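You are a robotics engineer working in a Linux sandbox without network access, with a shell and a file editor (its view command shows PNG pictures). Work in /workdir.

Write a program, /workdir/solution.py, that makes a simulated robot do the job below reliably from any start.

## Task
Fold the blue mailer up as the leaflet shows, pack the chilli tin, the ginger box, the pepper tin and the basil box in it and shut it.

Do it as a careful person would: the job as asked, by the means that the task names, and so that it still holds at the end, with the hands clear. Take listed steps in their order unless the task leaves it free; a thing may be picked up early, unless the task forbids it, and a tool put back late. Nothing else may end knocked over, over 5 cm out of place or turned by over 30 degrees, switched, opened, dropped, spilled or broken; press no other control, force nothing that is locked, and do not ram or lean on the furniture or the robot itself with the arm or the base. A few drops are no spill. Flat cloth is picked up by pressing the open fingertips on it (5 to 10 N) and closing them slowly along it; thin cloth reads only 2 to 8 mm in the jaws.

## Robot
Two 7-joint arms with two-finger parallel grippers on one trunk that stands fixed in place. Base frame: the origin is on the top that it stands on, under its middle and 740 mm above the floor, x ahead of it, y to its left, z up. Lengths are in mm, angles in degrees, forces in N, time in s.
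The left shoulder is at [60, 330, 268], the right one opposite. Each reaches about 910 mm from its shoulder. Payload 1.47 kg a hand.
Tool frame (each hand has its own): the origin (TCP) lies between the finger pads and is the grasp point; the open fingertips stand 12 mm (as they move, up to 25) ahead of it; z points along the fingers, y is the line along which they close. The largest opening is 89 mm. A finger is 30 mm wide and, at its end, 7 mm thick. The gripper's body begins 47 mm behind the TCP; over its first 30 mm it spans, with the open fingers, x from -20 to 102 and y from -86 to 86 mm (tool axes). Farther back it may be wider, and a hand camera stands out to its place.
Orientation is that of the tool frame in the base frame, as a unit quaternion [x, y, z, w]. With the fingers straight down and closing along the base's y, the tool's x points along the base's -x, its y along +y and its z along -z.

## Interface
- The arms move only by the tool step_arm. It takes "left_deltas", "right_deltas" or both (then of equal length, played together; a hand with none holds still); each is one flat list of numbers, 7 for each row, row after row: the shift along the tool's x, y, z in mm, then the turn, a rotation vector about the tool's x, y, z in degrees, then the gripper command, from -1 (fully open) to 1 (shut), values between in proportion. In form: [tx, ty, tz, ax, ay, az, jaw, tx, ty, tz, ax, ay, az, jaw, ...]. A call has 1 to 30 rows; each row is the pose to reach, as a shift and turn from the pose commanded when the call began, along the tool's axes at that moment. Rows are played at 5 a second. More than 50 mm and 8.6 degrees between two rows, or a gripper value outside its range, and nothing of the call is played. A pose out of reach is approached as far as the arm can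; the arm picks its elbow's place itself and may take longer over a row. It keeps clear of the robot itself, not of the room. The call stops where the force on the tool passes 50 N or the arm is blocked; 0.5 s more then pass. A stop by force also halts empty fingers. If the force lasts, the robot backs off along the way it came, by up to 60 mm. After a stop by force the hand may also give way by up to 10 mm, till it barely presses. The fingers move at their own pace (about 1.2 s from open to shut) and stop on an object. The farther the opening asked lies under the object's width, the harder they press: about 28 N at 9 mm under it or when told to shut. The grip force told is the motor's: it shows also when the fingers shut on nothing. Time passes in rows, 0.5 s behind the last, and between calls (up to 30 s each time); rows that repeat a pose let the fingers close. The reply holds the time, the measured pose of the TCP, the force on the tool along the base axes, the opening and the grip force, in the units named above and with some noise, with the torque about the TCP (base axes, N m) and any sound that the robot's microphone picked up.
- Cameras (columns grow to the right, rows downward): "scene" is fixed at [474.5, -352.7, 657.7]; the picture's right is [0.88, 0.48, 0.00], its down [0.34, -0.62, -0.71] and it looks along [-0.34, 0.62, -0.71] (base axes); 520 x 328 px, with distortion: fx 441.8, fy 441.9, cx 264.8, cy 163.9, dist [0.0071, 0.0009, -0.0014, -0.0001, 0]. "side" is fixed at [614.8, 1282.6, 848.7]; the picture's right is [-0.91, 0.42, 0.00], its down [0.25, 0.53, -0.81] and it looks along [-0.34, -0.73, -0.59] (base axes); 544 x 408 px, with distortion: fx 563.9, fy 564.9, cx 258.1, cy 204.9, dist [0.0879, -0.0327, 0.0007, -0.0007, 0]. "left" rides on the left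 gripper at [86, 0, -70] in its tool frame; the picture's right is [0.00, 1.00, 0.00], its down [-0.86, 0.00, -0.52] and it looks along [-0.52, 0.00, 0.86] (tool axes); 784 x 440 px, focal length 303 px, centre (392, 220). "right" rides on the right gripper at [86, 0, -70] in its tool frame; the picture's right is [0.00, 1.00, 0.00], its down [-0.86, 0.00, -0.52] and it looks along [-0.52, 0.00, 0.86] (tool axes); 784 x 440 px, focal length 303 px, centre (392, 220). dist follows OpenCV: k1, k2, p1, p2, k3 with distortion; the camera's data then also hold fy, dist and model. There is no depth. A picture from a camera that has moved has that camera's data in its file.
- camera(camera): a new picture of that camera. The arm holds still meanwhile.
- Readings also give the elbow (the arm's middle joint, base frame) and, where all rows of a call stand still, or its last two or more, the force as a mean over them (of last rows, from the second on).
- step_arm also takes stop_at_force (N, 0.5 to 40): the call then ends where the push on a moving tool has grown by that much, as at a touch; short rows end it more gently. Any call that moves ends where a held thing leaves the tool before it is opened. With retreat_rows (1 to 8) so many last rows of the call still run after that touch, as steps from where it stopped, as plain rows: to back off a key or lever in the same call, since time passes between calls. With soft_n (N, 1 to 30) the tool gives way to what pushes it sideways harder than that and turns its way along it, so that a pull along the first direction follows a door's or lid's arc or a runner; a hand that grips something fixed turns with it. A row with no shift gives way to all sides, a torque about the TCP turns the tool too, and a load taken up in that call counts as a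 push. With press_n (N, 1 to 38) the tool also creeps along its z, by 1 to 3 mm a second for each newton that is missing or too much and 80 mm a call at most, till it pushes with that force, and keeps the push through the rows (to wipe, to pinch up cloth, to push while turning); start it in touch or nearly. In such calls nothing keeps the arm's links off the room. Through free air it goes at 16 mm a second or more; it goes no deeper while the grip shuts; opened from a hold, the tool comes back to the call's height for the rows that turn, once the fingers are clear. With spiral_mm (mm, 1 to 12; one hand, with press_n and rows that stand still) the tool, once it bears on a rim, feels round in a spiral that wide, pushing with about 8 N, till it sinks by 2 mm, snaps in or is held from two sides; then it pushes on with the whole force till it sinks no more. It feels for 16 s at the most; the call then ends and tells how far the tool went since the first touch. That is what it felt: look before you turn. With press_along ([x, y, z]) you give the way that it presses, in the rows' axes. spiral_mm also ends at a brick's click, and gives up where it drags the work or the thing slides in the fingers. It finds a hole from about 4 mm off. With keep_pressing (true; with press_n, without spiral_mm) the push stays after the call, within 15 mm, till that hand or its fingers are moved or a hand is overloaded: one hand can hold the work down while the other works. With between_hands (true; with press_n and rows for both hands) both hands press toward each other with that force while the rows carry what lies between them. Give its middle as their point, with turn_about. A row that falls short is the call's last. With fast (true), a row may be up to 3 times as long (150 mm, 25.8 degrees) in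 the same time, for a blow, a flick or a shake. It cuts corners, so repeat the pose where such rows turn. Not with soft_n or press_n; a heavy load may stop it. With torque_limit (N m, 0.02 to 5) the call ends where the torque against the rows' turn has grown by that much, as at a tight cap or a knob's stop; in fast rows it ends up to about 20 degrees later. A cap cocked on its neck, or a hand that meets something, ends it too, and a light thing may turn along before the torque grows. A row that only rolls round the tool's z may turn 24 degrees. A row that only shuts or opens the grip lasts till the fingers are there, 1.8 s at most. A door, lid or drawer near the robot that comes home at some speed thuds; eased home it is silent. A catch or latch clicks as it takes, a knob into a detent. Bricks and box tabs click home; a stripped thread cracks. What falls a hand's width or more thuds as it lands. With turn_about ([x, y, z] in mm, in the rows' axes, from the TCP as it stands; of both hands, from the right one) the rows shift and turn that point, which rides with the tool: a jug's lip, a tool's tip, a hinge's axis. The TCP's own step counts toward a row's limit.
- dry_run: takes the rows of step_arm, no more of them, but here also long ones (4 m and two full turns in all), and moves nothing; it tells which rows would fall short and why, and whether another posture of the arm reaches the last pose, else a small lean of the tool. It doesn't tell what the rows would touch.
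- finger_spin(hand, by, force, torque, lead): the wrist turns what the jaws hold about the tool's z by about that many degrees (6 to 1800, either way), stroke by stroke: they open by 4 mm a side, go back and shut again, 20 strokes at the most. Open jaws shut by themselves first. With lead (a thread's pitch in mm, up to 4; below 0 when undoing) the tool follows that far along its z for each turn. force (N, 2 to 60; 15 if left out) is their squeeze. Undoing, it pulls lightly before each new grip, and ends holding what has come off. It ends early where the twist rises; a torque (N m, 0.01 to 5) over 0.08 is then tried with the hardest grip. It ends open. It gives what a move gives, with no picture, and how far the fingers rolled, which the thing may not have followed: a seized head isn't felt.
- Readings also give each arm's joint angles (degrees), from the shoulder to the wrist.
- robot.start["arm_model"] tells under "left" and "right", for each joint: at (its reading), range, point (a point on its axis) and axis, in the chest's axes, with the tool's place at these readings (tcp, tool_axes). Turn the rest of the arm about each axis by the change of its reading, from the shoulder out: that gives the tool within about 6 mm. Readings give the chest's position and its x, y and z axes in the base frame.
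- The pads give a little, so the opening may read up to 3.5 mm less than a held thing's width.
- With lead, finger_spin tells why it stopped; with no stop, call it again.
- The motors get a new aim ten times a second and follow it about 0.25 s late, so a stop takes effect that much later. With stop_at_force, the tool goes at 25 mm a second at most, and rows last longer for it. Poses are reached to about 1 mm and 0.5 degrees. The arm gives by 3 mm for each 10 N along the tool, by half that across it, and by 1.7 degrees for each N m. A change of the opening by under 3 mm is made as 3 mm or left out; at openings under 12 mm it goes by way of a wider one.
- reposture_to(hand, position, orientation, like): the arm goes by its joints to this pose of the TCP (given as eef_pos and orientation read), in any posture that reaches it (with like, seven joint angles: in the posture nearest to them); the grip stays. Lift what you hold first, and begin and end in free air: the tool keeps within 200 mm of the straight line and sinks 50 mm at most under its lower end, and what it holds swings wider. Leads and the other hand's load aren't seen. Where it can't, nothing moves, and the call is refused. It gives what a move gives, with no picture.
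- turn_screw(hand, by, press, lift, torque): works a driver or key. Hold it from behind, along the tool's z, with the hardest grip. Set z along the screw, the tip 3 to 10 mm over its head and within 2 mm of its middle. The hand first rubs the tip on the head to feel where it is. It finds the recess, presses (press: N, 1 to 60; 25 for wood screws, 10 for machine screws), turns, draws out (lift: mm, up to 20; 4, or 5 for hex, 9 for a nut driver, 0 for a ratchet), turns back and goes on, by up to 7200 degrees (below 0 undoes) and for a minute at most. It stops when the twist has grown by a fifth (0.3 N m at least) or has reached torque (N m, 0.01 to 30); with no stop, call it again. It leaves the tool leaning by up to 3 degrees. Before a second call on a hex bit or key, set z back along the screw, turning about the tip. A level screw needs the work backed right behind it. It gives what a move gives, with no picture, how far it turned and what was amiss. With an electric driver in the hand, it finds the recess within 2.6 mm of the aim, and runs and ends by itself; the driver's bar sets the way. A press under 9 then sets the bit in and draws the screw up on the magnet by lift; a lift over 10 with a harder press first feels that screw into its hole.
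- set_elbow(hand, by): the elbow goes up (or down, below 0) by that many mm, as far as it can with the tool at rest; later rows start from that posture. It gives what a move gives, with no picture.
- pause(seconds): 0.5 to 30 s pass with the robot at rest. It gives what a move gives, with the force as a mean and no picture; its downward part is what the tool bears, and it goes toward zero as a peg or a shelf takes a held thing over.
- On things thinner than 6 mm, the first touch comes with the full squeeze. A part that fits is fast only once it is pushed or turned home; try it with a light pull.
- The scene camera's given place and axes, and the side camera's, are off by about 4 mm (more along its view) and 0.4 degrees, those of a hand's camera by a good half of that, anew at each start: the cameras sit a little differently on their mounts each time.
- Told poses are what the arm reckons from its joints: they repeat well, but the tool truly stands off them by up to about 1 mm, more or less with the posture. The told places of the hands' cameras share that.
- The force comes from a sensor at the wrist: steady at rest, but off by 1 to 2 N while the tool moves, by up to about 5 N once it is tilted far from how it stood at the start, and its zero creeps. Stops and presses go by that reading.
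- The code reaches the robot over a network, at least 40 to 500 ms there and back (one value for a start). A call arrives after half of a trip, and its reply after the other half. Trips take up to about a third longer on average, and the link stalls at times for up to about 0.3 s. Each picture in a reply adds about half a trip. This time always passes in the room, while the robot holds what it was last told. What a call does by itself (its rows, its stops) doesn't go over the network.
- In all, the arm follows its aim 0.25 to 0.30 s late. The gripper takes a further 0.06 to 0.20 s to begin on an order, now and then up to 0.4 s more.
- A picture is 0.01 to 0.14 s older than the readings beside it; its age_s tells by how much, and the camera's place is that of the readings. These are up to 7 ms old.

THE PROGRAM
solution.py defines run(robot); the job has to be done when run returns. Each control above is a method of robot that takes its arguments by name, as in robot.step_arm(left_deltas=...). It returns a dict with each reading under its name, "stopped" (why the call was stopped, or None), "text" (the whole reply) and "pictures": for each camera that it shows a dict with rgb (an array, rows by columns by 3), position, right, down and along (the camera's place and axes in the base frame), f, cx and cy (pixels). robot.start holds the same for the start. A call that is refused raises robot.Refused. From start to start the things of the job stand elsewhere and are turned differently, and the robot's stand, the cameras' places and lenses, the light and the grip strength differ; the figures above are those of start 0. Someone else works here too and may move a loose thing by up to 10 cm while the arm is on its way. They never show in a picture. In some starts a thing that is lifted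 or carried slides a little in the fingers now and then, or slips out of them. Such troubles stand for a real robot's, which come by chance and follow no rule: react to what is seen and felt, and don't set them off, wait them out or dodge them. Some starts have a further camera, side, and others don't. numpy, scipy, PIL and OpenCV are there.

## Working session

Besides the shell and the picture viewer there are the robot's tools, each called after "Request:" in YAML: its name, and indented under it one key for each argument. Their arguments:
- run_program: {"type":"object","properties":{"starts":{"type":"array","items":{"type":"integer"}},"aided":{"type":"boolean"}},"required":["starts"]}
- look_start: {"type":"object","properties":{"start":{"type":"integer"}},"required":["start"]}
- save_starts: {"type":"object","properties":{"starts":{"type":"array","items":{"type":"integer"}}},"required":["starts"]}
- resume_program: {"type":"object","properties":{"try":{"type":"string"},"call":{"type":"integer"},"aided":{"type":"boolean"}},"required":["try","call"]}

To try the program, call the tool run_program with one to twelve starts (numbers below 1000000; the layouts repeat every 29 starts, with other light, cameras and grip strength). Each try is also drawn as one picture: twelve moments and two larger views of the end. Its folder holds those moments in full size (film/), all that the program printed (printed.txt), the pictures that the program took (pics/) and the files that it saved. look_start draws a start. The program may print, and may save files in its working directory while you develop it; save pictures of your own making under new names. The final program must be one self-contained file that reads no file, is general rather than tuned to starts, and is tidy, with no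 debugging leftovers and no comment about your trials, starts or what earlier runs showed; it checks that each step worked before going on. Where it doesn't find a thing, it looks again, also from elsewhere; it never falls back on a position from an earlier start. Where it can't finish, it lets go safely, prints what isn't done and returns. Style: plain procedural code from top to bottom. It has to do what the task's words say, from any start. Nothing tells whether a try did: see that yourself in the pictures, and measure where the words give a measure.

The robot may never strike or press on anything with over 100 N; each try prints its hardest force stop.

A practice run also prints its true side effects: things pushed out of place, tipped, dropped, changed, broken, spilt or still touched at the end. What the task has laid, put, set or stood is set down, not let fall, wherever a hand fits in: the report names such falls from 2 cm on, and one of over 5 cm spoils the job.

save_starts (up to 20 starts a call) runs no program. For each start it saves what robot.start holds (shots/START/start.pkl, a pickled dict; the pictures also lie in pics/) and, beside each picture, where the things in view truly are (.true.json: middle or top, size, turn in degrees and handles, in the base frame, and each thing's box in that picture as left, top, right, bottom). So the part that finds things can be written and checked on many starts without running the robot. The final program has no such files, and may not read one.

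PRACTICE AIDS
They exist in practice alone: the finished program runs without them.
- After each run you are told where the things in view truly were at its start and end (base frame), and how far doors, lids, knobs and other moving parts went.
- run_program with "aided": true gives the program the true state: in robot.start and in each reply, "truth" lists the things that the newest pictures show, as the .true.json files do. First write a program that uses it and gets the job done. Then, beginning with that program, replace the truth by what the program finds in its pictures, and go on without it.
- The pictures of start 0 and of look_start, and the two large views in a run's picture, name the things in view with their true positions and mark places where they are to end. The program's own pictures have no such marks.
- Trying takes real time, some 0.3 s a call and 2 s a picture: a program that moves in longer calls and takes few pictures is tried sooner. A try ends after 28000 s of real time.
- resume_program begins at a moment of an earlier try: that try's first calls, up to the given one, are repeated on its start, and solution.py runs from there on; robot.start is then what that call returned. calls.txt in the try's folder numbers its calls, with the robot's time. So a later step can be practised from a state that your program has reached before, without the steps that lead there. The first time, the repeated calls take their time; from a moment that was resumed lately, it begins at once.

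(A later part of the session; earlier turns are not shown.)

View /tmp/m.png

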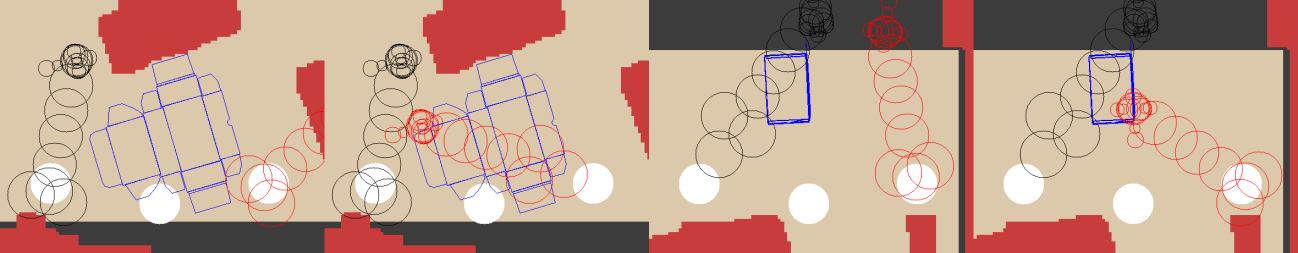

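```bash
cd /workdir && wc -l dev/*.py && cat dev/steps.py
```

```text
     6 dev/c1.py
     8 dev/c2.py
    11 dev/c3.py
    95 dev/chk.py
   313 dev/core.py
    87 dev/dbg.py
    74 dev/dbg_old.py
    32 dev/dry.py
    19 dev/e1.py
    26 dev/e2.py
    15 dev/e3.py
    32 dev/e4.py
    52 dev/e5.py
    43 dev/e6.py
    60 dev/e7.py
    48 dev/e8.py
    30 dev/e9.py
    12 dev/end.py
    11 dev/g.py
    60 dev/h.py
    15 dev/k0.py
    10 dev/k1.py
     8 dev/k2.py
   121 dev/lib0.py
    40 dev/m1.py
    21 dev/m10.py
    16 dev/m11.py
    10 dev/m2.py
    44 dev/m3.py
     9 dev/m4.py
    48 dev/m5.py
    20 dev/m6.py
     4 dev/m7.py
     4 dev/m8.py
     6 dev/m9.py
    15 dev/mapview.py
    28 dev/mock.py
   426 dev/ops.py
   227 dev/ops_old.py
   321 dev/ops_v2.py
   170 dev/plan.py
    88 dev/room.py
   478 dev/steps.py
   211 dev/strokes.py
    12 dev/top.py
   231 dev/vis.py
    24 dev/viz.py
    12 dev/x1.py
     8 dev/x2.py
     5 dev/x3.py
    17 dev/x4.py
  3683 total


# ---------------------------------------------------------------- the steps of the job
# Each takes the number of its attempt, and raises Failed unless it has seen or felt that it worked.

def lookouts(hand, attempt):
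    """Poses high over the table from which a hand's camera looks all round, the nearest first.

    The hand draws back only a little from where it first stood, since the room behind its elbow is not known yet.
    """
    way, bearing = np.sign(polar(hand, S['aim'][hand])[5] + 0.01), (28 - 20 * (attempt % 2)) * (-1 if hand == 'left' else 1)
    radius = np.clip(S['first radius'][hand] - 120, 270, 400)
    return [from_polar(hand, [radius, bearing, 335 - S['shoulder'][hand][2], 0, 0, way * roll], 0.0) for roll in (135, 45, -45, -135)]


def look_round(attempt):
    """Pictures all round from both hands, and from the fixed cameras."""
    views = []
    for hand in HANDS:
        set_jaw(hand, 0.0)
        rise(hand, 335)
    for hand in sorted(HANDS, key=lambda hand: -gap(arm_balls(hand, arc(hand, S['aim'][hand], lookouts(hand, attempt)[0], 60)),
                                                    arm_balls(OTHER[hand], [S['aim'][OTHER[hand]]]))):
        if not swing(hand, lookouts(hand, attempt)[0]):
            hurry(hand, arc(hand, S['aim'][hand], lookouts(hand, attempt)[0], 60))
    for hand in HANDS:
        for k, pose in enumerate(lookouts(hand, attempt)):
            if k and not swing(hand, pose):
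                hurry(hand, arc(hand, S['aim'][hand], pose, 60))
            dwell(0.5)
            views += pictures([hand])
    return views + pictures(['scene', 'side'])


def survey(attempt):
    """Find the blank, the table and the spices, and how the cameras sit on their mounts."""
    views = pictures(S['mounts']) + look_round(attempt)
    S['place'] = fit(views, search(views, (300, 0, 0), (400, 600, 180)), S['angles'], {})[0]
    shown, matched = agreement(views, S['place'], S['angles'])
    require(matched > max(200, shown / 3), 'the blank is not in sight')
    set_casts(views)
    S['place'] = fit(views, S['place'], S['angles'], {}, (8, 6, 4, 3, 3), list(S['mounts']))[0]
    map_room([view for view in views if view['name'] in HANDS])
    spots = table_spots(np.zeros(3), 1000)
    for name in SPICES:
        place, clarity = find_spice(views, name, spots[mapped('clear', spots) < 5, :2], 26)
        if clarity > CLEARLY:
            S['spices'][name] = place
            set_heights(np.where(np.linalg.norm(CELLS[..., :2] - place[:2], axis=-1) < 85, S['heights'].clip(0, 30), S['heights']))
    keep_survey(views)  # DEV


def raise_front(attempt):
    """Fold the front wall so far over that it springs back to nearly upright."""
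    task = front_lift()
    hand, hold, (k,) = prepare(task, back_crease(front_grips()) if S['angles']['back'] < 12 else back_fold())
    stroke = task[0][0][k]
    let_go(*HANDS)
    press_down(OTHER[hand], hold, 23)
    if S['angles']['front'] < 12:
        lift_edge(hand, stroke[0], np.array([0, -1, 0]), (16, 14, 18)[attempt % 3], 38)
        see({'front': 18})
        require(S['angles']['front'] > 7, 'the front wall has stayed flat')
    first = int(max(S['angles']['front'] - 30, 0) // 6)
    reach(hand, shifted(stroke[first], [0, -8, 0]))
    follow(hand, stroke[first + 1:], 10, 8)
    dwell(2)
    follow(hand, stroke[:7:-2] + [shifted(stroke[7], [0, -8, 35])], 25, 8)
    let_go(*HANDS)
    see({'front': 79})
    require(S['angles']['front'] > 62, 'the front wall has not stayed up')


def crease_back(attempt):
    """Break in the back wall's crease by tilting the floor up against it."""
    hand, hold, (k,) = prepare(back_crease(front_grips()), front_lift(), back_fold())
    pinch_front(hand, front_grips()[k])
    stroke = back_crease([aimed(hand)])[0][0][0]
    press_down(OTHER[hand], hold, 20)
    follow(hand, stroke, 15)
    dwell(2)
    follow(hand, stroke[:-7:-1], 20)
    let_go(OTHER[hand])
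    S['angles']['back'] = 31
    if not watch(OTHER[hand], arm_balls(hand, [placed(S['place'], pose) for pose in stroke])):
        rise(OTHER[hand], 125)
    follow(hand, stroke[-7::-1], 20)
    S['front at rest'] -= 16
    see({'back': 31})
    require(S['angles']['back'] > 20, 'the back wall has stayed flat')


def raise_back(attempt):
    hand, hold, (k,) = prepare(back_fold())
    stroke = back_fold(147 + 3 * min(attempt, 2))[0][0][k]
    let_go(*HANDS)
    press_down(OTHER[hand], hold, 22)
    reach(hand, shifted(stroke[0], [0, 25, 0]))
    follow(hand, stroke, 25)
    dwell(4)
    follow(hand, stroke[::-2][:8], 49)
    see({'back': 76})
    let_go(*HANDS)
    require(S['angles']['back'] > 65, 'the back wall has not stayed up')


def fold_ears(attempt, s, next_task):
    hand, hold, choice = prepare(ear_fold(s), next_task)
    go_ahead(hand, ear_strokes(s, 1)[0][0], hold)
    pinch_front(OTHER[hand], hold)
    for k, end, name in zip(choice, (1, -1), (SIDES[s] + ' back ear', SIDES[s] + ' front ear')):
        if S['angles'][name] < 72:
            fold_over(hand, ear_strokes(s, end, 156 + 3 * min(attempt, 2))[k], 3)
            rise(hand, 125)
            see({name: 84})
            require(S['angles'][name] >= 72, 'the %s has not stayed in' % name)


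def raise_strip(attempt, s, next_task):
    """Break in the three creases of a side wall."""
    hand, hold, (k,) = prepare(strip_lift(s), next_task)
    stroke = strip_strokes(s)[k]
    go_ahead(hand, shifted(stroke[0], [s * 20, 0, 0]), hold)
    pinch_front(OTHER[hand], hold)
    outer, top, inner = (SIDES[s] + part for part in (' outer', ' top', ' inner'))
    if on_panel(S['angles'], inner, s * 234, 0)[2] < 14:
        lift_edge(hand, stroke[0], np.array([s, 0, 0]), (10, 12, 9)[attempt % 3], 46)
    reach(hand, shifted(stroke[0], [s * 8, 0, 0]))
    follow(hand, stroke[1:], 15, 8)
    dwell(2)
    follow(hand, [shifted(stroke[-4], 25 * UP), shifted(stroke[-8], [s * 25, 0, 10])], 35)
    rise(hand, 170)
    see({outer: 42, top: 30, inner: 11})
    require(on_panel(S['angles'], inner, s * 234, 0)[2] > 92, 'the %s wall has not stayed up' % SIDES[s])


def seat_tabs(hand, s, jaw):
    """With the fingers lightly shut on a rolled wall, the palm presses on its rim till the tabs click."""
    follow(hand, [straddling(s, 99.5 - jaw / 2, 99.5 + jaw / 2, z) for z in (21, 21, 21, 14)], 3)
    for newtons, opening in ((24, jaw), (33, jaw), (37, jaw), (37, jaw), (35, 13)):
        if S['clicks'] < 2:
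            lean_on(hand, -newtons * UP, opening)
    follow(hand, [straddling(s, 93, 106, 21)], 5)


def roll_in(hand, s):
    """Roll a side wall in over the ears, squeeze it flat and press its tabs into their slots."""
    outer, top, inner = (SIDES[s] + part for part in (' outer', ' top', ' inner'))
    (stroke,) = roll_strokes(s)
    if S['angles'][top] + S['angles'][inner] > 68:
        stroke[:7] = catch_stroke(s, S['angles'][outer])
    reach(hand, stroke[0])
    follow(hand, stroke[:4], 20)
    follow(hand, stroke[4:7], 6)
    if S['hold'][OTHER[hand]] == 'press':
        bear_down(OTHER[hand], 5)
    S['clicks'] = 0
    S['angles'].update({outer: 55, top: 55, inner: 55})
    follow(hand, stroke[7:] + stroke[-1:] * 2, 6)
    for jaw in (6, 4, 7):
        # The tabs scrape over the floor; where they stick, rocking the grip outward eases them on.
        for rock in (0, 10, 10, 12, 12, 12):
            if S['clicks'] < 2 and measured(hand)[2] > 11.5:
                middle = max(105.5 - measured(hand)[2] / 2, 98)
                follow(hand, [straddling(s, middle, middle, 21, angle) for angle in (rock, rock, 0, 0)])
        if S['clicks'] < 2 and 7 < measured(hand)[2] < 13:
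            if S['hold'][OTHER[hand]] == 'press' or jaw != 6:
                let_go(OTHER[hand])
            peek('flat', [hand])  # DEV
            seat_tabs(hand, s, jaw)
    follow(hand, [straddling(s, 80, 120, z) for z in (21, 21, 100)], 25)
    rise(hand, 170)
    if not S['clicks']:
        see({outer: 90, top: 80, inner: 100})
        require(S['angles'][outer] > 82 and S['angles'][top] + S['angles'][inner] > 160, 'the %s wall has sprung back' % SIDES[s])
    S['angles'].update({SIDES[s] + part: 90 for part in (' outer', ' top', ' inner', ' back ear', ' front ear')}, front=89, back=89)
    S['front at rest'] = 89


def brace(hand, s, grip, hold):
    """Set the front and back walls upright, for the other hand to keep them so by their ears on the far side."""
    pinch_front(hand, grip)
    stroke = min(brace_strokes(-s, S['angles']['back']), key=lambda stroke: distance(stroke[-1], hold))
    reach(OTHER[hand], stroke[0])
    see()
    follow(OTHER[hand], stroke, 3, 3)
    for newtons in (10, 16):
        bear_down(OTHER[hand], newtons)
    see({'back': 90})
    require(S['angles']['back'] > 84, 'the back wall has not come upright')
    let_go(hand)
    see({'front': 88})
    require(S['angles']['front'] > 80, 'the front wall has not stayed upright')


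def roll_first_wall(attempt, s):
    task = first_wall(s)
    hand, hold, (k, _) = prepare(task)
    if S['angles'][SIDES[s] + ' outer'] < 80:
        brace(hand, s, task[0][0][k][0], hold)
    roll_in(hand, s)
    let_go(*HANDS)
    see({'front': 89, 'back': 89})
    require(min(S['angles']['front'], S['angles']['back']) > 81, 'the %s wall does not hold' % SIDES[s])


def roll_second_wall(attempt, s):
    hand, hold, _ = prepare(second_wall(s))
    go_ahead(hand, roll_strokes(s)[0][0], hold)
    pinch_front(OTHER[hand], hold)
    roll_in(hand, s)
    see({SIDES[s] + ' outer': 90})
    require(S['angles'][SIDES[s] + ' outer'] > 82, 'the %s wall does not hold' % SIDES[s])


def table_spots(middle, radius, apart=7):
    spots = middle * [1, 1, 0] + np.mgrid[-radius:radius:apart, -radius:radius:apart, 0:1].reshape(3, -1).T
    return spots[mapped('table', spots) > -10]


def spice_grips(name, grips):
    """Some grips, as they lie on a spice where it was last seen, either way round."""
    place = S['spices'][name]
    bottom = 4 * (mapped('clear', place[:3] * [1, 1, 0]) < 0)
    return [shifted(placed(place[:3] + half * UP, grip), bottom * UP) for half in (0, 180) for grip in grips]


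def opened(grip, lift=0):
    return shifted(grip, lift * UP, min(grip[2] + 20, OPEN))


def pick_room(hand, grip):
    balls, room, _ = arm_room(hand, *stacked([opened(grip, 60), opened(grip)]))
    return min(room[0], gap(balls[1, :-5], S['stand'][hand]), gap(balls.reshape(-1, 4), mailer_balls()) + 20, 20)


def pick_rooms(name, grips):
    return {hand: max(pick_room(hand, grip) for grip in spice_grips(name, grips)) for hand in HANDS}


def pick(hand, name, grips, roll):
    """Take a spice by one of some grips, with the wrist near a given roll if it can. Returns that grip."""
    for _ in range(3):
        k = np.argmax([pick_room(hand, grip) - abs(polar(hand, grip)[5] - roll) / 20 - distance(S['aim'][hand], grip) / 100
                       for grip in spice_grips(name, grips)])
        grip = spice_grips(name, grips)[k]
        if distance(S['aim'][hand], opened(grip, 45)) < 15:
            break
        require(pick_room(hand, grip) > -20, 'the %s is out of reach' % name)
        travel(hand, opened(grip, 45))
        set_jaw(hand, OPEN)
        place, clarity = find_spice(pictures([hand]), name, table_spots(grip[0], 130)[:, :2], S['spices'].pop(name)[3])
        audit_spice(name, place, clarity)  # DEV
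        require(clarity > CLEARLY, 'the %s is not where it was' % name)
        S['spices'][name] = place
    resync(hand)
    move(hand, [opened(grip, 25)] * 3)
    require(not move(hand, [opened(grip)], 6, stop_at_force=6), 'the fingers met the ' + name)
    move(hand, [shifted(grip, 0, grip[2] - 14)] * 3)
    S['hold'][hand], S['rest'] = 'spice', grip
    del S['spices'][name]
    hurry(hand, between(S['aim'][hand], shifted(S['aim'][hand], 30 * UP), 10, 8))
    require(abs(measured(hand)[2] - grip[2]) < 5, 'the %s is not in the fingers' % name)
    return grips[k % len(grips)]


def slide_in_fingers(hand, name):
    """How far a held spice has slid toward the mailer's back."""
    length = SPICES[name][0]
    require(abs(measured(hand)[2] - length) < 5, 'the %s has left the fingers' % name)
    tcp, axes, _ = spice_grip(length)
    top = measured(hand)[0] + measured(hand)[1] @ axes.T @ (23 * UP - tcp)
    place, clarity = find_spice(pictures([hand]), name, table_spots(top, 21)[:, :2], top[2])
    print('   in fingers', (place[[0, 1, 3]] - top) @ turn(UP, S['place'][2]), round(clarity, 2))  # DEV
    slide = (place[[0, 1, 3]] - top) @ turn(UP, S['place'][2])[:, 1]
    return slide if clarity > CLEARLY and 3.5 < abs(slide) < 20 else 0.0


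def in_mailer(place):
    return (abs(to_mailer(S['place'], place[:3])[:2]) < (85, 50)).all()


def pack(attempt, name):
    length = SPICES[name][0]
    if name not in S['spices']:
        let_go(*HANDS)
        place, clarity = find_spice(look_round(attempt), name, table_spots(np.zeros(3), 1000)[:, :2], 24)
        audit_spice(name, place, clarity)  # DEV
        require(clarity > CLEARLY, 'the %s is not in sight' % name)
        if in_mailer(place):
            return
        S['spices'][name] = place
    if max(pick_rooms(name, [spice_grip(length)]).values()) < -6:
        let_go(*HANDS)
        bring_out(name)
    rooms = pick_rooms(name, [spice_grip(length)])
    print('   pick rooms', *map(round, rooms.values()))  # DEV
    hand = prepare(packing(), wing_fold(1), wing_fold(-1), closing(), workers=[hand for hand in HANDS if rooms[hand] > max(rooms.values()) - 5])[0]
    let_go(*HANDS)
    grip = shifted(slot(*SLOTS[name], length), 0, length - 14)
    pick(hand, name, [spice_grip(length)], polar(hand, placed(S['place'], grip))[5])
    reach(hand, shifted(grip, [0, -20 - grip[0][1], 80]))
    grip = shifted(grip, [0, -slide_in_fingers(hand, name), 0])
    for shift in (0, -6, 6, -12, 12):
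        follow(hand, [shifted(aimed(hand), 4 * UP), at_height(shifted(grip, [0, shift, 0]), aimed(hand)[0][2] + 4)], 20)
        follow(hand, [shifted(grip, [0, shift, -1])], 5, stop_at_force=5)
        if aimed(hand)[0][2] < grip[0][2] + 15:
            break
    require(aimed(hand)[0][2] < grip[0][2] + 32, 'the %s does not go into the mailer' % name)
    S['hold'][hand] = None
    follow(hand, [shifted(aimed(hand), 0, length + 4)] * 2)
    follow(hand, [shifted(aimed(hand), 16 * UP)])
    if SLOTS[name][0] > 0:
        stroke = nudge(SLOTS[name][1])
        follow(hand, [shifted(stroke[-1], 16 * UP)])
        set_jaw(hand, 0.0)
        follow(hand, [shifted(stroke[0], 16 * UP)] * 2 + stroke, 25)
    rise(hand, 150)
    place, clarity = find_spice(pictures([hand]), name, table_spots(to_world(S['place'], np.zeros(3)), 100)[:, :2], 25)
    audit_spice(name, place, clarity)  # DEV
    require(clarity > CLEARLY / 2 and in_mailer(place), 'the %s does not lie in the mailer' % name)


def fold_wing(attempt, s):
    name = SIDES[s] + ' wing'
    hand, hold, (k,) = prepare(wing_fold(s), *[wing_fold(-s)] * int(S['angles'][SIDES[-s] + ' wing'] < 45), closing())
    stroke = wing_strokes(s, 152 + 3 * min(attempt, 2))[k]
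    let_go(hand)
    go_ahead(hand, stroke[0], hold)
    pinch_flap(OTHER[hand], hold)
    fold_over(hand, stroke, 3)
    see({name: 81})
    require(S['angles'][name] > 72, 'the %s has not stayed in' % name)


def hold_rim():
    """Pin the mailer down by a side wall for the work on its lid. Returns the other hand and the numbers of its strokes."""
    if 'press' not in S['hold'].values():
        hand, hold, choice = prepare(closing())
        let_go(*HANDS)
        press_down(OTHER[hand], hold, 20)
        see()
        S['closing'] = hand, choice
    return S['closing']


def tip_flap(attempt):
    hand, (k, _, _) = hold_rim()
    pinch_flap(hand, closing()[0][0][k][0])
    grip = aimed(hand)
    follow(hand, [tipped(grip, angle) for angle in steps(0, 50, 6)], 20, 6.5)
    dwell(1.5)
    follow(hand, [tipped(grip, angle) for angle in steps(50, 26, 7)], 20, 8)
    let_go(hand)
    see({'flap': 24})
    require(S['angles']['flap'] > 14, 'the flap has stayed straight')


def fold_flap(attempt):
    hand, (_, k, _) = hold_rim()
    stroke = flap_strokes(S['angles'], 126 + 4 * min(attempt, 2))[k]
    reach(hand, shifted(stroke[0], 20 * UP))
    follow(hand, stroke)
    dwell(1.5)
    follow(hand, stroke[:4:-1] + [shifted(stroke[4], 30 * UP)], 12)
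    see({'lid': 0, 'flap': 69})
    require(S['angles']['flap'] > 55, 'the flap has not stayed down')


def shut_lid(attempt):
    hand, (_, _, k) = hold_rim()
    stroke = shut_strokes(S['angles'])[k]
    camera = heading(stroke[0][1][:, 0])
    if S['angles']['lid'] < 72:
        reach(hand, shifted(stroke[0], 20 * UP))
        follow(hand, stroke)
        rise(hand, 150)
        S['angles'].update({'left wing': 89, 'right wing': 89})
        see({'lid': 84, 'flap': 95})
        require(S['angles']['lid'] >= 72, 'the flap has not gone in')
    reach(hand, fingers([0, -42, 110], camera))
    follow(hand, [fingers([0, -42, 58], camera)], 5, stop_at_force=9)
    dwell(3)
    rise(hand, 150)
    let_go(*HANDS)
    for hand in HANDS:
        watch(hand, mailer_balls())
    S['angles']['flap'] = 90
    see({'lid': 90})
    require(S['angles']['back'] + S['angles']['lid'] > 176, 'the lid has not stayed shut')


def set_down(hand):
    """Put a held spice down at its resting place or, failing that, on what lies below."""
    if measured(hand)[2] > S['aim'][hand][2] + 6:
        try:
            travel(hand, shifted(S['rest'], 35 * UP, S['aim'][hand][2]))
        except (Failed, S['robot'].Refused) as trouble:
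            print('set down: %s' % trouble)
        move(hand, [at_height(S['aim'][hand], S['rest'][0][2] - 4)], 5, stop_at_force=5)
        S['hold'][hand] = None
        set_jaw(hand, opened(measured(hand))[2])
    S['hold'][hand] = None


def bring_out(name):
    """Move a spice that cannot be taken by its ends where it lies to a free spot where it can."""
    rooms, start = pick_rooms(name, side_grips()), S['spices'][name]
    hand = max(HANDS, key=rooms.get)
    grip = pick(hand, name, side_grips(), 0)
    spots = table_spots(start[:3], 360, 20)
    spots = spots[spots[:, 0] > 0]
    free = np.min([mapped('clear', spots) - 50, mapped('table', spots) - 40, gap(np.c_[spots, 0 * spots[:, 0]][:, None], mailer_balls()) - 90], 0)
    ks = np.repeat(np.argsort(-free)[:200], 18)
    places = spots[ks] + np.outer(np.arange(len(ks)) % 18 * 20, UP)
    ends = [opened(placed(half * UP, spice_grip(SPICES[name][0])), 30) for half in (0, 180)]
    _, room, roll = arm_room(hand, *poses_at(places, [opened(grip, 30)] + ends))
    room = np.min([free[ks], room[:, 0], room[:, 1:].max(1)], 0).clip(None, 20)
    way = np.linalg.norm(places[:, :2] - start[:2], axis=1) + abs(roll[:, 0] - S['reply'][hand + '_joint angles'][6])
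    place = places[np.argmax(room - way / 30)]
    print('   bring out', *map(round, rooms.values()), start, place, room.max())  # DEV
    S['rest'] = placed(place, grip)
    set_down(hand)
    S['spices'][name] = np.r_[place, 22]
    rise(hand, 90)


def recover():
    """After a mishap: let go, the holding hand last, and take the hands clear to where they see the mailer."""
    S['waiting'] = None
    for hand in sorted(HANDS, key=lambda hand: bool(S['hold'][hand])):
        if S['hold'][hand] == 'spice':
            set_down(hand)
        elif S['hold'][hand]:
            let_go(hand)
        elif 1.2 < measured(hand)[2] < 50:
            set_jaw(hand, 60.0)
        rise(hand, 170)
    for hand in HANDS if 'place' in S else ():
        watch(hand, mailer_balls())


def do(step, *details):
    """Do a step, in a few attempts if need be."""
    S['ample'] = AMPLE
    for attempt in range(4):
        try:
            if attempt:
                recover()
            note(step.__name__, attempt, details)  # DEV
            if attempt and step is not survey:
                see({name: angle for name, angle in S['angles'].items() if name != 'floor'})
            return step(attempt, *details)
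        except (Failed, S['robot'].Refused) as trouble:
            print('%s: %s' % (step.__name__.replace('_', ' '), trouble))
    raise Failed(step.__name__.replace('_', ' '))


def main():
    do(survey)
    do(raise_front)
    do(crease_back)
    do(raise_front)
    do(raise_back)
    s = S.setdefault('first side', max(SIDES, key=lambda s: best_way(S['place'], ear_fold(s), HANDS)[0]))
    do(fold_ears, s, strip_lift(s))
    do(raise_strip, s, ear_fold(-s))
    do(fold_ears, -s, first_wall(s))
    do(roll_first_wall, s)
    do(raise_strip, -s, second_wall(-s))
    do(roll_second_wall, -s)
    for name in SPICES:
        do(pack, name)
    for s in SIDES:
        do(fold_wing, s)
    do(tip_flap)
    do(fold_flap)
    do(shut_lid)
```

```bash
cd /workdir && cat dev/ops.py && cat dev/end.py && cat ed.py
```

```text
# ---------------------------------------------------------------- travelling

DETOURS = (80, 125, 170, 230, 295, 345), (0, 90, -90, -170, -350), (0, 20, -20, 45, -45), (0, 0, 90, -90, -200), (0, 0, 45, -45, 90, -90)


def mailer_balls(places=None):
    points = points_at(S['place'][None] if places is None else places, mailer_points(S['angles'])).reshape(-1, 3)
    return np.float32(np.c_[points, np.full(len(points), 8.0)])


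def arm_balls(hand, poses):
    return arm_room(hand, *stacked(poses))[0].reshape(-1, 4)


def path_rooms(hand, poses):
    """For each of some poses, the room that a hand's arm has: in itself, beside the other arm, beside the mailer and over it."""
    balls, room, _ = arm_room(hand, *stacked(poses))
    if S['hold'][hand] == 'spice':
        balls[:, :2, 3] += 15
        room = np.minimum(room, np.maximum(mapped('table', balls[:, 0]) / 8 - 5, -5))
    other, mailer = arm_balls(OTHER[hand], [S['aim'][OTHER[hand]]]), mailer_balls()
    return np.stack([room + 20, gap(balls, other), gap(balls[:, 2:-6], mailer) + 10, gap(balls[:, :2], mailer) + 8], 1)


def way_by(hand, ends, detours, tight):
    """A way from over one pose to over another: its spare room, its stops and its toll.

    Each end has a detour: the height to rise to, and the change of radius, bearing, height and roll from there.
    """
    above, over = (at_height(pose, max(detour[0], pose[0][2])) for pose, detour in zip(ends, detours))
    away = [np.clip(polar(hand, pose) + np.insert(detour[1:], 3, [0, 0]), [245, -180, -190, -9, -9, -175], [800, 180, 120, 9, 9, 175])
            for pose, detour in zip((above, over), detours) if detour[1:].any()]
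    stops = [above] + [from_polar(hand, q, over[2]) for q in away] + [over]
    poses = [shifted(p, 0, max(above[2], over[2])) for first, last in zip(stops, stops[1:]) for p in arc(hand, first, last, 30)]
    apart = np.array([[distance(at_height(pose, 0), at_height(other, 0)) for other in ends] for pose in poses])
    rooms = (path_rooms(hand, poses) - np.minimum((tight + apart[..., None] / 8).min(1), 20)).min(1)
    return rooms.min(), stops, np.sum(1 + np.exp(-rooms / 5))


def route(hand, start, end, trials=0):
    """The lowest clear way round the shoulder from over one pose to over another: its spare room and its stops.

    If no plain way is clear, the best one is varied in some trials.
    """
    tight, best = path_rooms(hand, [start, end]) + [-3, -3, -3, 99], None
    plain = [(height, out, aside, 0, 0) for height in DETOURS[0] for out in DETOURS[1] for aside in DETOURS[2]]
    for detour in sorted(plain, key=lambda d: d[0] + abs(d[1]) + 4 * abs(d[2]) + 100 * any(d[1:])):
        way = way_by(hand, (start, end), np.array([detour] * 2), tight)
        if best is None or way[0] > min(best[0] + 3, -3):
            best, detours = way, np.array([detour] * 2)
        if best[0] >= -3:
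            break
    dice = np.random.default_rng(0)
    for _ in range(trials if best[0] < -6 else 0):
        varied = np.where(dice.random((2, 5)) < 0.25, np.transpose([dice.choice(values, 2) for values in DETOURS]), detours)
        way = way_by(hand, (start, end), varied, tight)
        if way[2] < best[2]:
            best, detours = way, varied
    return best[:2]


def swing(hand, pose):
    """Go to a raised pose by the joints, which brings the elbow straight up again. Tells whether it went."""
    try:
        S['reply'] = S['robot'].reposture_to(hand=hand, position=pose[0].tolist(), like=posture(hand, *pose[:2])[2].tolist(),
                                             orientation=Rotation.from_matrix(pose[1]).as_quat().tolist())
    except S['robot'].Refused as refusal:
        print('   refused', hand, refusal, polar(hand, pose), S['reply'][hand + '_joint angles'])  # DEV
        return False
    S['aim'][hand] = (measured(hand) if S['reply']['stopped'] else pose)[:2] + S['aim'][hand][2:]
    require(not (S['reply']['stopped'] and S['hold'][hand]), S['reply']['stopped'])
    return not S['reply']['stopped']


def lag(hand):
    return distance(measured(hand), S['aim'][hand])


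def check_arrival(hand, slack):
    """Where an arm has not followed its aim, the next attempt is to be made with more room."""
    if lag(hand) > slack or abs(S['reply'][hand + '_joint angles'][2]) > 75:
        S['ample'] += 8
        raise Failed('the %s arm fell short' % hand)


def hurry(hand, poses):
    stopped = move(hand, poses) if S['hold'][hand] else move(hand, poses, 140, 25, fast=True)
    require(not stopped, stopped)


def go(hand, pose):
    """Take a hand over everything to a pose of the base frame."""
    resync(hand)
    start = S['aim'][hand]
    if distance(start, pose) < 22:
        hurry(hand, [pose])
        return
    room, stops = route(hand, start, pose, 600)
    if room < -3 or len(stops) > 2: print('   route', hand, round(room), *[p[0] for p in stops])  # DEV
    require(room > -40, 'the %s arm has no clear way' % hand)
    up = between(start, stops[0], 90, 8) + stops[:1] if stops[0][0][2] > start[0][2] + 1 else []
    change = abs(polar(hand, pose) - polar(hand, start))
    if abs(S['reply'][hand + '_joint angles'][2]) + change[1] / 2 + change[5] / 4 > 30:
        hurry(hand, up[:-1])
        up = []
        while len(stops) > 1 and swing(hand, stops[1]):
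            stops = stops[1:]
    across = [p for first, last in zip(stops, stops[1:]) for p in arc(hand, first, last, 80)]
    hurry(hand, up + across + across[-1:] + between(stops[-1], pose, 60, 8))
    if lag(hand) > 12:
        # From now on the spot that the wrist could not get to counts as slightly too tight.
        S['stand'][hand] = np.vstack([S['stand'][hand], np.r_[posture(hand, *pose[:2])[1], -55]])
    check_arrival(hand, 12)


def watch(hand, avoid):
    """Take a free hand to a spot on its own side that is clear of some balls and from which its camera sees the mailer.

    Tells whether it had a clear way to one.
    """
    middle, start, shoulder = to_world(S['place'], [0, 30, 0]), S['aim'][hand], S['shoulder'][hand]
    poses = []
    for radius in (230, 300, 380, 470):
        for bearing in range(-84, 85, 12):
            facing = wrap(heading(shoulder + turn(UP, bearing) @ [radius, 0, 0] - middle) - bearing)
            past_fingers = np.clip(wrap(facing + np.array([-50, 50])), -150, 150)
            roll = past_fingers[abs(past_fingers - polar(hand, start)[5]).argmin()]
            poses += [from_polar(hand, [radius, bearing, z - shoulder[2], 0, 0, roll], start[2]) for z in (220, 345)]
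    balls, room, roll = arm_room(hand, *stacked(poses))
    things = np.vstack([avoid, mailer_balls(), arm_balls(OTHER[hand], [shifted(S['aim'][OTHER[hand]], z * UP) for z in (0, 100, 200)])])
    room, spots = np.minimum(room + 30, [gap(arm, things) for arm in balls]), stacked(poses)[0]
    cost = (20 * np.maximum(55 - room, 0) + 0.6 * np.linalg.norm(spots - start[0], axis=1)
            + 3 * np.maximum(110 - spots[:, 1] * np.sign(shoulder[1]), 0)
            + np.maximum(np.linalg.norm(spots - middle, axis=1), 330) + 0.5 * abs(roll - S['reply'][hand + '_joint angles'][6]))
    for k, trials in zip(np.argsort(cost)[[0, 1, 2, 3, 5, 8, 12, 17, 0, 2, 8]], [0] * 8 + [600] * 3):
        if route(hand, start, poses[k], trials)[0] >= (-15 if trials else -6):
            go(hand, poses[k])
            return True
    return False


def make_way(hand, avoid):
    """Clear a free hand from some balls; where the other hand hems it in, that one draws back first."""
    if S['hold'][hand] or S['waiting'] == hand or gap(arm_balls(hand, [S['aim'][hand]]), avoid) > 30 or watch(hand, avoid):
        return
    print('   hemmed', hand)  # DEV
    require(not S['hold'][OTHER[hand]], 'the %s arm is hemmed in' % hand)
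    home = from_polar(hand, [330, 0, 0, 0, 0, 0], 0.0)
    watch(OTHER[hand], arm_balls(hand, arc(hand, at_height(S['aim'][hand], home[0][2]), home, 60)))
    watch(hand, avoid)


def travel(hand, pose):
    """Go to a pose of the base frame; the other hand makes way unless it holds something."""
    start = S['aim'][hand]
    room, stops = route(hand, start, pose)
    if room < -3 or len(stops) > 2 or path_rooms(hand, [pose])[0, 1] < 15:
        height = max(170, start[0][2], pose[0][2])
        make_way(OTHER[hand], arm_balls(hand, arc(hand, at_height(start, height), at_height(pose, height), 60) + [pose]))
    if S['waiting'] == hand:
        S['waiting'] = None
    go(hand, pose)


def rise(hand, height):
    resync(hand)
    if S['aim'][hand][0][2] < height - 1:
        hurry(hand, between(S['aim'][hand], at_height(S['aim'][hand], height), 90, 8))


def set_jaw(hand, jaw):
    """Open or shut empty fingers and wait for them."""
    for _ in range(3):
        if abs(measured(hand)[2] - jaw) > 3:
            move(hand, [shifted(S['aim'][hand], 0, jaw)])
    S['aim'][hand] = shifted(S['aim'][hand], 0, jaw)


def dwell(seconds):
    """Let a crease set."""
    S['reply'] = S['robot'].pause(seconds=seconds)


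# ---------------------------------------------------------------- looking at the mailer

def support(views, place, angles):
    """How well some pictures bear out a state of the mailer: edges found count for it, edges missing and wood in place of card against it."""
    shown, matched = agreement(views, place, angles)
    wood = sum(np.sum(blueness(view, to_world(place, mailer_points(angles))[None]) < -0.5) for view in views)
    return matched - 3 * (shown - matched + wood) if matched > 0.45 * shown else -9999


def measure(views, place, expected):
    """Fit the mailer near a place. The panels in expected are tried at other angles too. Returns place, angles and whether they are sure."""
    angles, before = dict(S['angles'], **expected), {name: S['angles'][name] for name in expected}
    slack = {name: 12 if name in expected else 3 for name in PANELS if name in expected or abs(angles[name]) > 5 or name in ('lid', 'flap')}
    place, angles, spread = fit(views, place, angles, slack)
    for _ in range(min(len(expected), 4)):
        states = [angles] + [dict(angles, **before)] * (len(expected) > 1 and before != expected)
        trials = [angles] + [dict(state, **{name: angle}) for state in states for name in expected for angle in range(0, 97, 3)]
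        best = max(trials, key=lambda trial: support(views, place, trial) + (30 + 2 * len(expected)) * (trial is angles))
        if best is angles:
            break
        place, angles, spread = fit(views, place, best, slack)
    shown, matched = agreement(views, place, angles)
    sure = spread < 2 and matched > max(60, 0.55 * shown)
    DBG['q'] = ['s%.1f %d/%d' % (spread, matched, shown)]  # DEV
    return place, angles, sure


def see(expected={}):
    """Measure the mailer's place and folds, from other viewpoints too if need be. expected holds the angles that have just changed."""
    for attempt in range(4):
        views = pictures(S['mounts'])
        place, angles, sure = measure(views, S['place'], expected)
        place, angles, sure = audit(views, expected, place, angles, sure)  # DEV
        if not sure:
            place, angles, sure = measure(views, search(views, S['place'], (130, 130, 45)), expected)
        if sure:
            S['place'], S['angles'] = place, angles
            return views
        free = [hand for hand in HANDS if not S['hold'][hand]]
        for hand in free[attempt % 2:][:1] or free:
            watch(hand, np.r_[S['aim'][hand][0], 20][None])
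    raise Failed('the mailer cannot be made out')


# ---------------------------------------------------------------- hands at the mailer

def aimed(hand):
    """The commanded pose of a hand in the mailer's frame."""
    tcp, axes, jaw = S['aim'][hand]
    return to_mailer(S['place'], tcp), turn(UP, -S['place'][2]) @ axes, jaw


def reach(hand, pose):
    """Bring a hand down to a pose of the mailer's frame; if the mailer lies loose, make sure that it is still there."""
    target = placed(S['place'], pose)
    travel(hand, target)
    if not S['hold'][OTHER[hand]]:
        see()
        require(distance(placed(S['place'], pose), target) < 20, 'the mailer has moved')
        travel(hand, placed(S['place'], pose))
    if not S['hold'][hand]:
        set_jaw(hand, pose[2])
    resync(hand)


def follow(hand, poses, mm=8, degrees=4, **options):
    """Move through poses of the mailer's frame. Only a touch that was asked for may stop that."""
    slack = 10 + lag(hand) + np.linalg.norm(force(hand)) + 30 * ('press_n' in options)
    stopped = move(hand, [placed(S['place'], pose) for pose in poses], mm, degrees, **options)
    require(not stopped or 'as was asked' in stopped, stopped)
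    check_arrival(hand, slack + np.linalg.norm(force(hand)))
    return stopped


def let_go(*hands):
    for hand in hands:
        hold, S['hold'][hand], grip = S['hold'][hand], None, aimed(hand)
        if hold == 'press':
            follow(hand, [shifted(grip, (16 + 0.6 * force(hand)[2]) * UP)], 12)
        elif hold == 'front':
            follow(hand, [spread(grip, jaw) for jaw in (16, 30, 45, 60, 72, 72)], 15)
            set_jaw(hand, 72)
            rise(hand, 125)
            S['angles']['front'] = S['front at rest']
            if not S['hold'][OTHER[hand]]:
                S['place'] = S['place'] + turn(UP, S['place'][2])[:, 1] * (89 - S['front at rest']) / 3
        elif hold == 'flap':
            set_jaw(hand, 42)
            follow(hand, [shifted(grip, -65 * grip[1][:, 2], 42)], 45)


def go_ahead(hand, pose, hold):
    """Where the other hand, at its hold, would bar a hand's way to a pose, send the hand ahead to wait over that."""
    other, over = OTHER[hand], placed(S['place'], shifted(pose, 20 * UP))
    aim, S['aim'][other] = S['aim'][other], placed(S['place'], hold)
    room, S['aim'][other] = route(hand, S['aim'][hand], over)[0], aim
    if room < -10:
        print('   ahead', hand, round(room))  # DEV
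        let_go(*HANDS)
        travel(hand, over)
        S['waiting'] = hand


def lean_on(hand, push, jaw=None):
    """Shift a hand's aim so that it presses with about a given force, a vector in the mailer's frame."""
    move(hand, [shifted(S['aim'][hand], 0.38 * (force(hand) + turn(UP, S['place'][2]) @ push), jaw)] * 2, 3, 4)


def bear_down(hand, newtons):
    """Press straight down, and keep pressing while the other hand works."""
    follow(hand, [aimed(hand)] * 5, press_n=newtons, press_along=(-aimed(hand)[1][2]).tolist(), keep_pressing=True)
    S['hold'][hand] = 'press'


def press_down(hand, pose, newtons):
    """Pin the card to the table with the fingertips."""
    reach(hand, shifted(pose, 25 * UP))
    follow(hand, [shifted(pose, z * UP) for z in np.r_[14, steps(4, -newtons / 3, 3)]], 12)
    for _ in range(2):
        lean_on(hand, -newtons * UP)
    bear_down(hand, newtons)
    require(force(hand)[2] > newtons / 2 and distance(measured(hand), placed(S['place'], pose)) < 12, 'the card is not pinned down')


def holding(hand, hold, grip):
    return S['hold'][hand] == hold and distance(aimed(hand), grip) < 16


def squeeze(hand, hold):
    """Wait till the fingers have shut on a wall."""
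    for _ in range(4):
        opening = measured(hand)[2]
        move(hand, [S['aim'][hand]] * 2)
        if measured(hand)[2] > opening - 1:
            break
    S['hold'][hand] = hold
    require(1.2 < measured(hand)[2] < 12, 'the fingers have no hold on the ' + hold)


def pinch_front(hand, grip):
    """Take the front wall, unless the hand has it there already; the outer finger sets it upright."""
    if not holding(hand, 'front', grip):
        let_go(*HANDS)
        wide = 28 + 62.5 * cos(S['angles']['front'] - 6)
        reach(hand, shifted(spread(grip, wide), 50 * UP))
        S['front at rest'] = S['angles']['front']
        require(not follow(hand, [spread(grip, wide)], 15, stop_at_force=8), 'the fingers met the top of the front wall')
        follow(hand, [spread(grip, jaw) for jaw in steps(wide, 0, 14)], 15)
        squeeze(hand, 'front')
        follow(hand, [shifted(grip, -1.5 * UP)])
        S['angles']['front'] = 88
        see()


def pinch_flap(hand, grip):
    """Take the upright flap where it stands, unless the hand has it there already."""
    if not holding(hand, 'flap', grip):
        let_go(hand)
        over = shifted(grip, [0, on_panel(S['angles'], 'flap', 0, 280)[1] - grip[0][1], 0], 50)
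        reach(hand, shifted(over, 62 * UP))
        require(not follow(hand, [over], 20, stop_at_force=6), 'the fingers met the top of the flap')
        follow(hand, [grip] * 3)
        squeeze(hand, 'flap')
        see()


def touch_table(hand, pose):
    """Set the shut fingertips lightly on the table."""
    reach(hand, shifted(pose, 20 * UP))
    follow(hand, [shifted(pose, z * UP) for z in np.r_[14, 8, 4, steps(2, -7, 1.5)]], stop_at_force=3)


def lift_edge(hand, edge, way, newtons, last):
    """Get a flat panel off the table: push on its cut edge, carry it up by friction and let the crease set a little."""
    touch_table(hand, shifted(edge, 6 * way))
    start = shifted(aimed(hand), -3 * way)
    inward = (-edge[1].T @ way).tolist()
    follow(hand, [start] * 6, press_n=newtons / 2, press_along=inward, keep_pressing=True)
    if S['hold'][OTHER[hand]] == 'press':
        lean_on(OTHER[hand], 0.7 * newtons * way - force(OTHER[hand]) * UP)
        bear_down(OTHER[hand], 23)
    follow(hand, [start] * 4 + [shifted(start, 62.5 * (way * (cos(a) - 1) + UP * sin(a))) for a in steps(0, last, last / 18)],
           press_n=newtons, press_along=inward)
    dwell(1.5)
    follow(hand, [shifted(aimed(hand), (62.5 * (1 - cos(last)) + 0.7 * newtons + 8) * way)], 12)
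    resync(hand)
    follow(hand, [at_height(shifted(edge, 8 * way), aimed(hand)[0][2]), shifted(edge, 8 * way)], 12)


def fold_over(hand, stroke, seconds):
    """Lead a panel round its crease, let that set and go back the same way."""
    reach(hand, stroke[0])
    follow(hand, stroke, 12, 8)
    dwell(seconds)
    follow(hand, stroke[:0:-2] + stroke[:1], 30, 8)


# ---------------------------------------------------------------- moving the mailer

def push(hand, grip, places):
    """Slide the flat blank through some places by a finger at its edge."""
    out = unit(BLANK_MIDDLE - to_mailer(places[0], to_world(places[1], BLANK_MIDDLE)))
    make_way(OTHER[hand], arm_balls(hand, [placed(place, grip) for place in places]))
    touch_table(hand, shifted(grip, 6 * out))
    grip = at_height(grip, measured(hand)[0][2] + 0.2)
    stopped = move(hand, [placed(place, grip) for place in places], 8, 4)
    S['place'] = places[-1]
    follow(hand, [shifted(aimed(hand), 6 * out), shifted(aimed(hand), 6 * out + 20 * UP)])
    rise(hand, 170)
    require(not stopped, stopped)
    see()


def carry(hand, grip, places):
    """Slide the mailer through some places by its front wall."""
    if not holding(hand, 'front', grip):
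        let_go(*HANDS)
    make_way(OTHER[hand], np.vstack([arm_balls(hand, [placed(place, grip) for place in places]), mailer_balls(places)[::5]]))
    pinch_front(hand, grip)
    poses = [placed(place, at_height(aimed(hand), grip[0][2])) for place in places[1:]]
    stopped = move(hand, poses + [poses[-1], shifted(poses[-1], -1.5 * UP)], 25, 6)
    S['place'] = places[-1]
    require(not stopped, stopped)
    see()


def prepare(*tasks, workers=HANDS):
    """Bring the mailer to where the first task, and if possible the others, can be done. Returns its worker, hold and strokes' numbers."""
    flat = S['angles']['front'] < 30
    for _ in range(8):
        room, worker, hold, choice = best_way(S['place'], tasks[0], workers)
        legs = room < S['ample'] and (plan_pushes(tasks[0]) if flat else plan_carry(tasks, workers))
        if not legs:
            break
        for hand, grip, places in legs:
            miss = S['place'] - places[0]
            if np.linalg.norm([miss[0], miss[1], 3 * wrap(miss[2])]) < 15:
                (push if flat else carry)(hand, grip, places + miss)
    print('   plan', round(room), worker, hold and (hold[0], round(heading(hold[1][:, 0]))), choice)  # DEV
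    require(room > -12 and not legs, 'the arms have no room at the mailer')
    return worker, hold, choice


def run(robot):
    begin(robot)
    try:
        main()
    except Failed as step:
        print('Not done: the step "%s" and those after it.' % step)
        try:
            recover()
        except (Failed, robot.Refused) as trouble:
            print('Not done: taking the hands clear (%s).' % trouble)
"""helpers for editing: sub(file, old, new), fn(file, source) replaces or adds a function"""
import re
def sub(f,a,b):
    p=f'/workdir/dev/{f}.py'; s=open(p).read(); assert s.count(a)==1,(f,a,s.count(a)); open(p,'w').write(s.replace(a,b))
def fn(f,src,after=None):
    p=f'/workdir/dev/{f}.py'; s=open(p).read()
    for part in re.split(r'\n\n\n(?=def )',src.strip('\n')):
        name=re.match(r'def (\w+)',part).group(1); pat=lambda n:re.search(rf'^def {n}\(.*?(?=\n\n\n|\n*\Z)',s,re.S|re.M); m=pat(name)
        if m: s=s[:m.start()]+part+s[m.end():]
        else: m=pat(after); s=s[:m.end()]+'\n\n\n'+part+s[m.end():]
        after=name
    open(p,'w').write(s)
def rm(f,name):
    p=f'/workdir/dev/{f}.py'; s=open(p).read(); m=re.search(rf'^def {name}\(.*?(\n\n\n|\n*\Z)',s,re.S|re.M); open(p,'w').write(s[:m.start()]+s[m.end():])
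```

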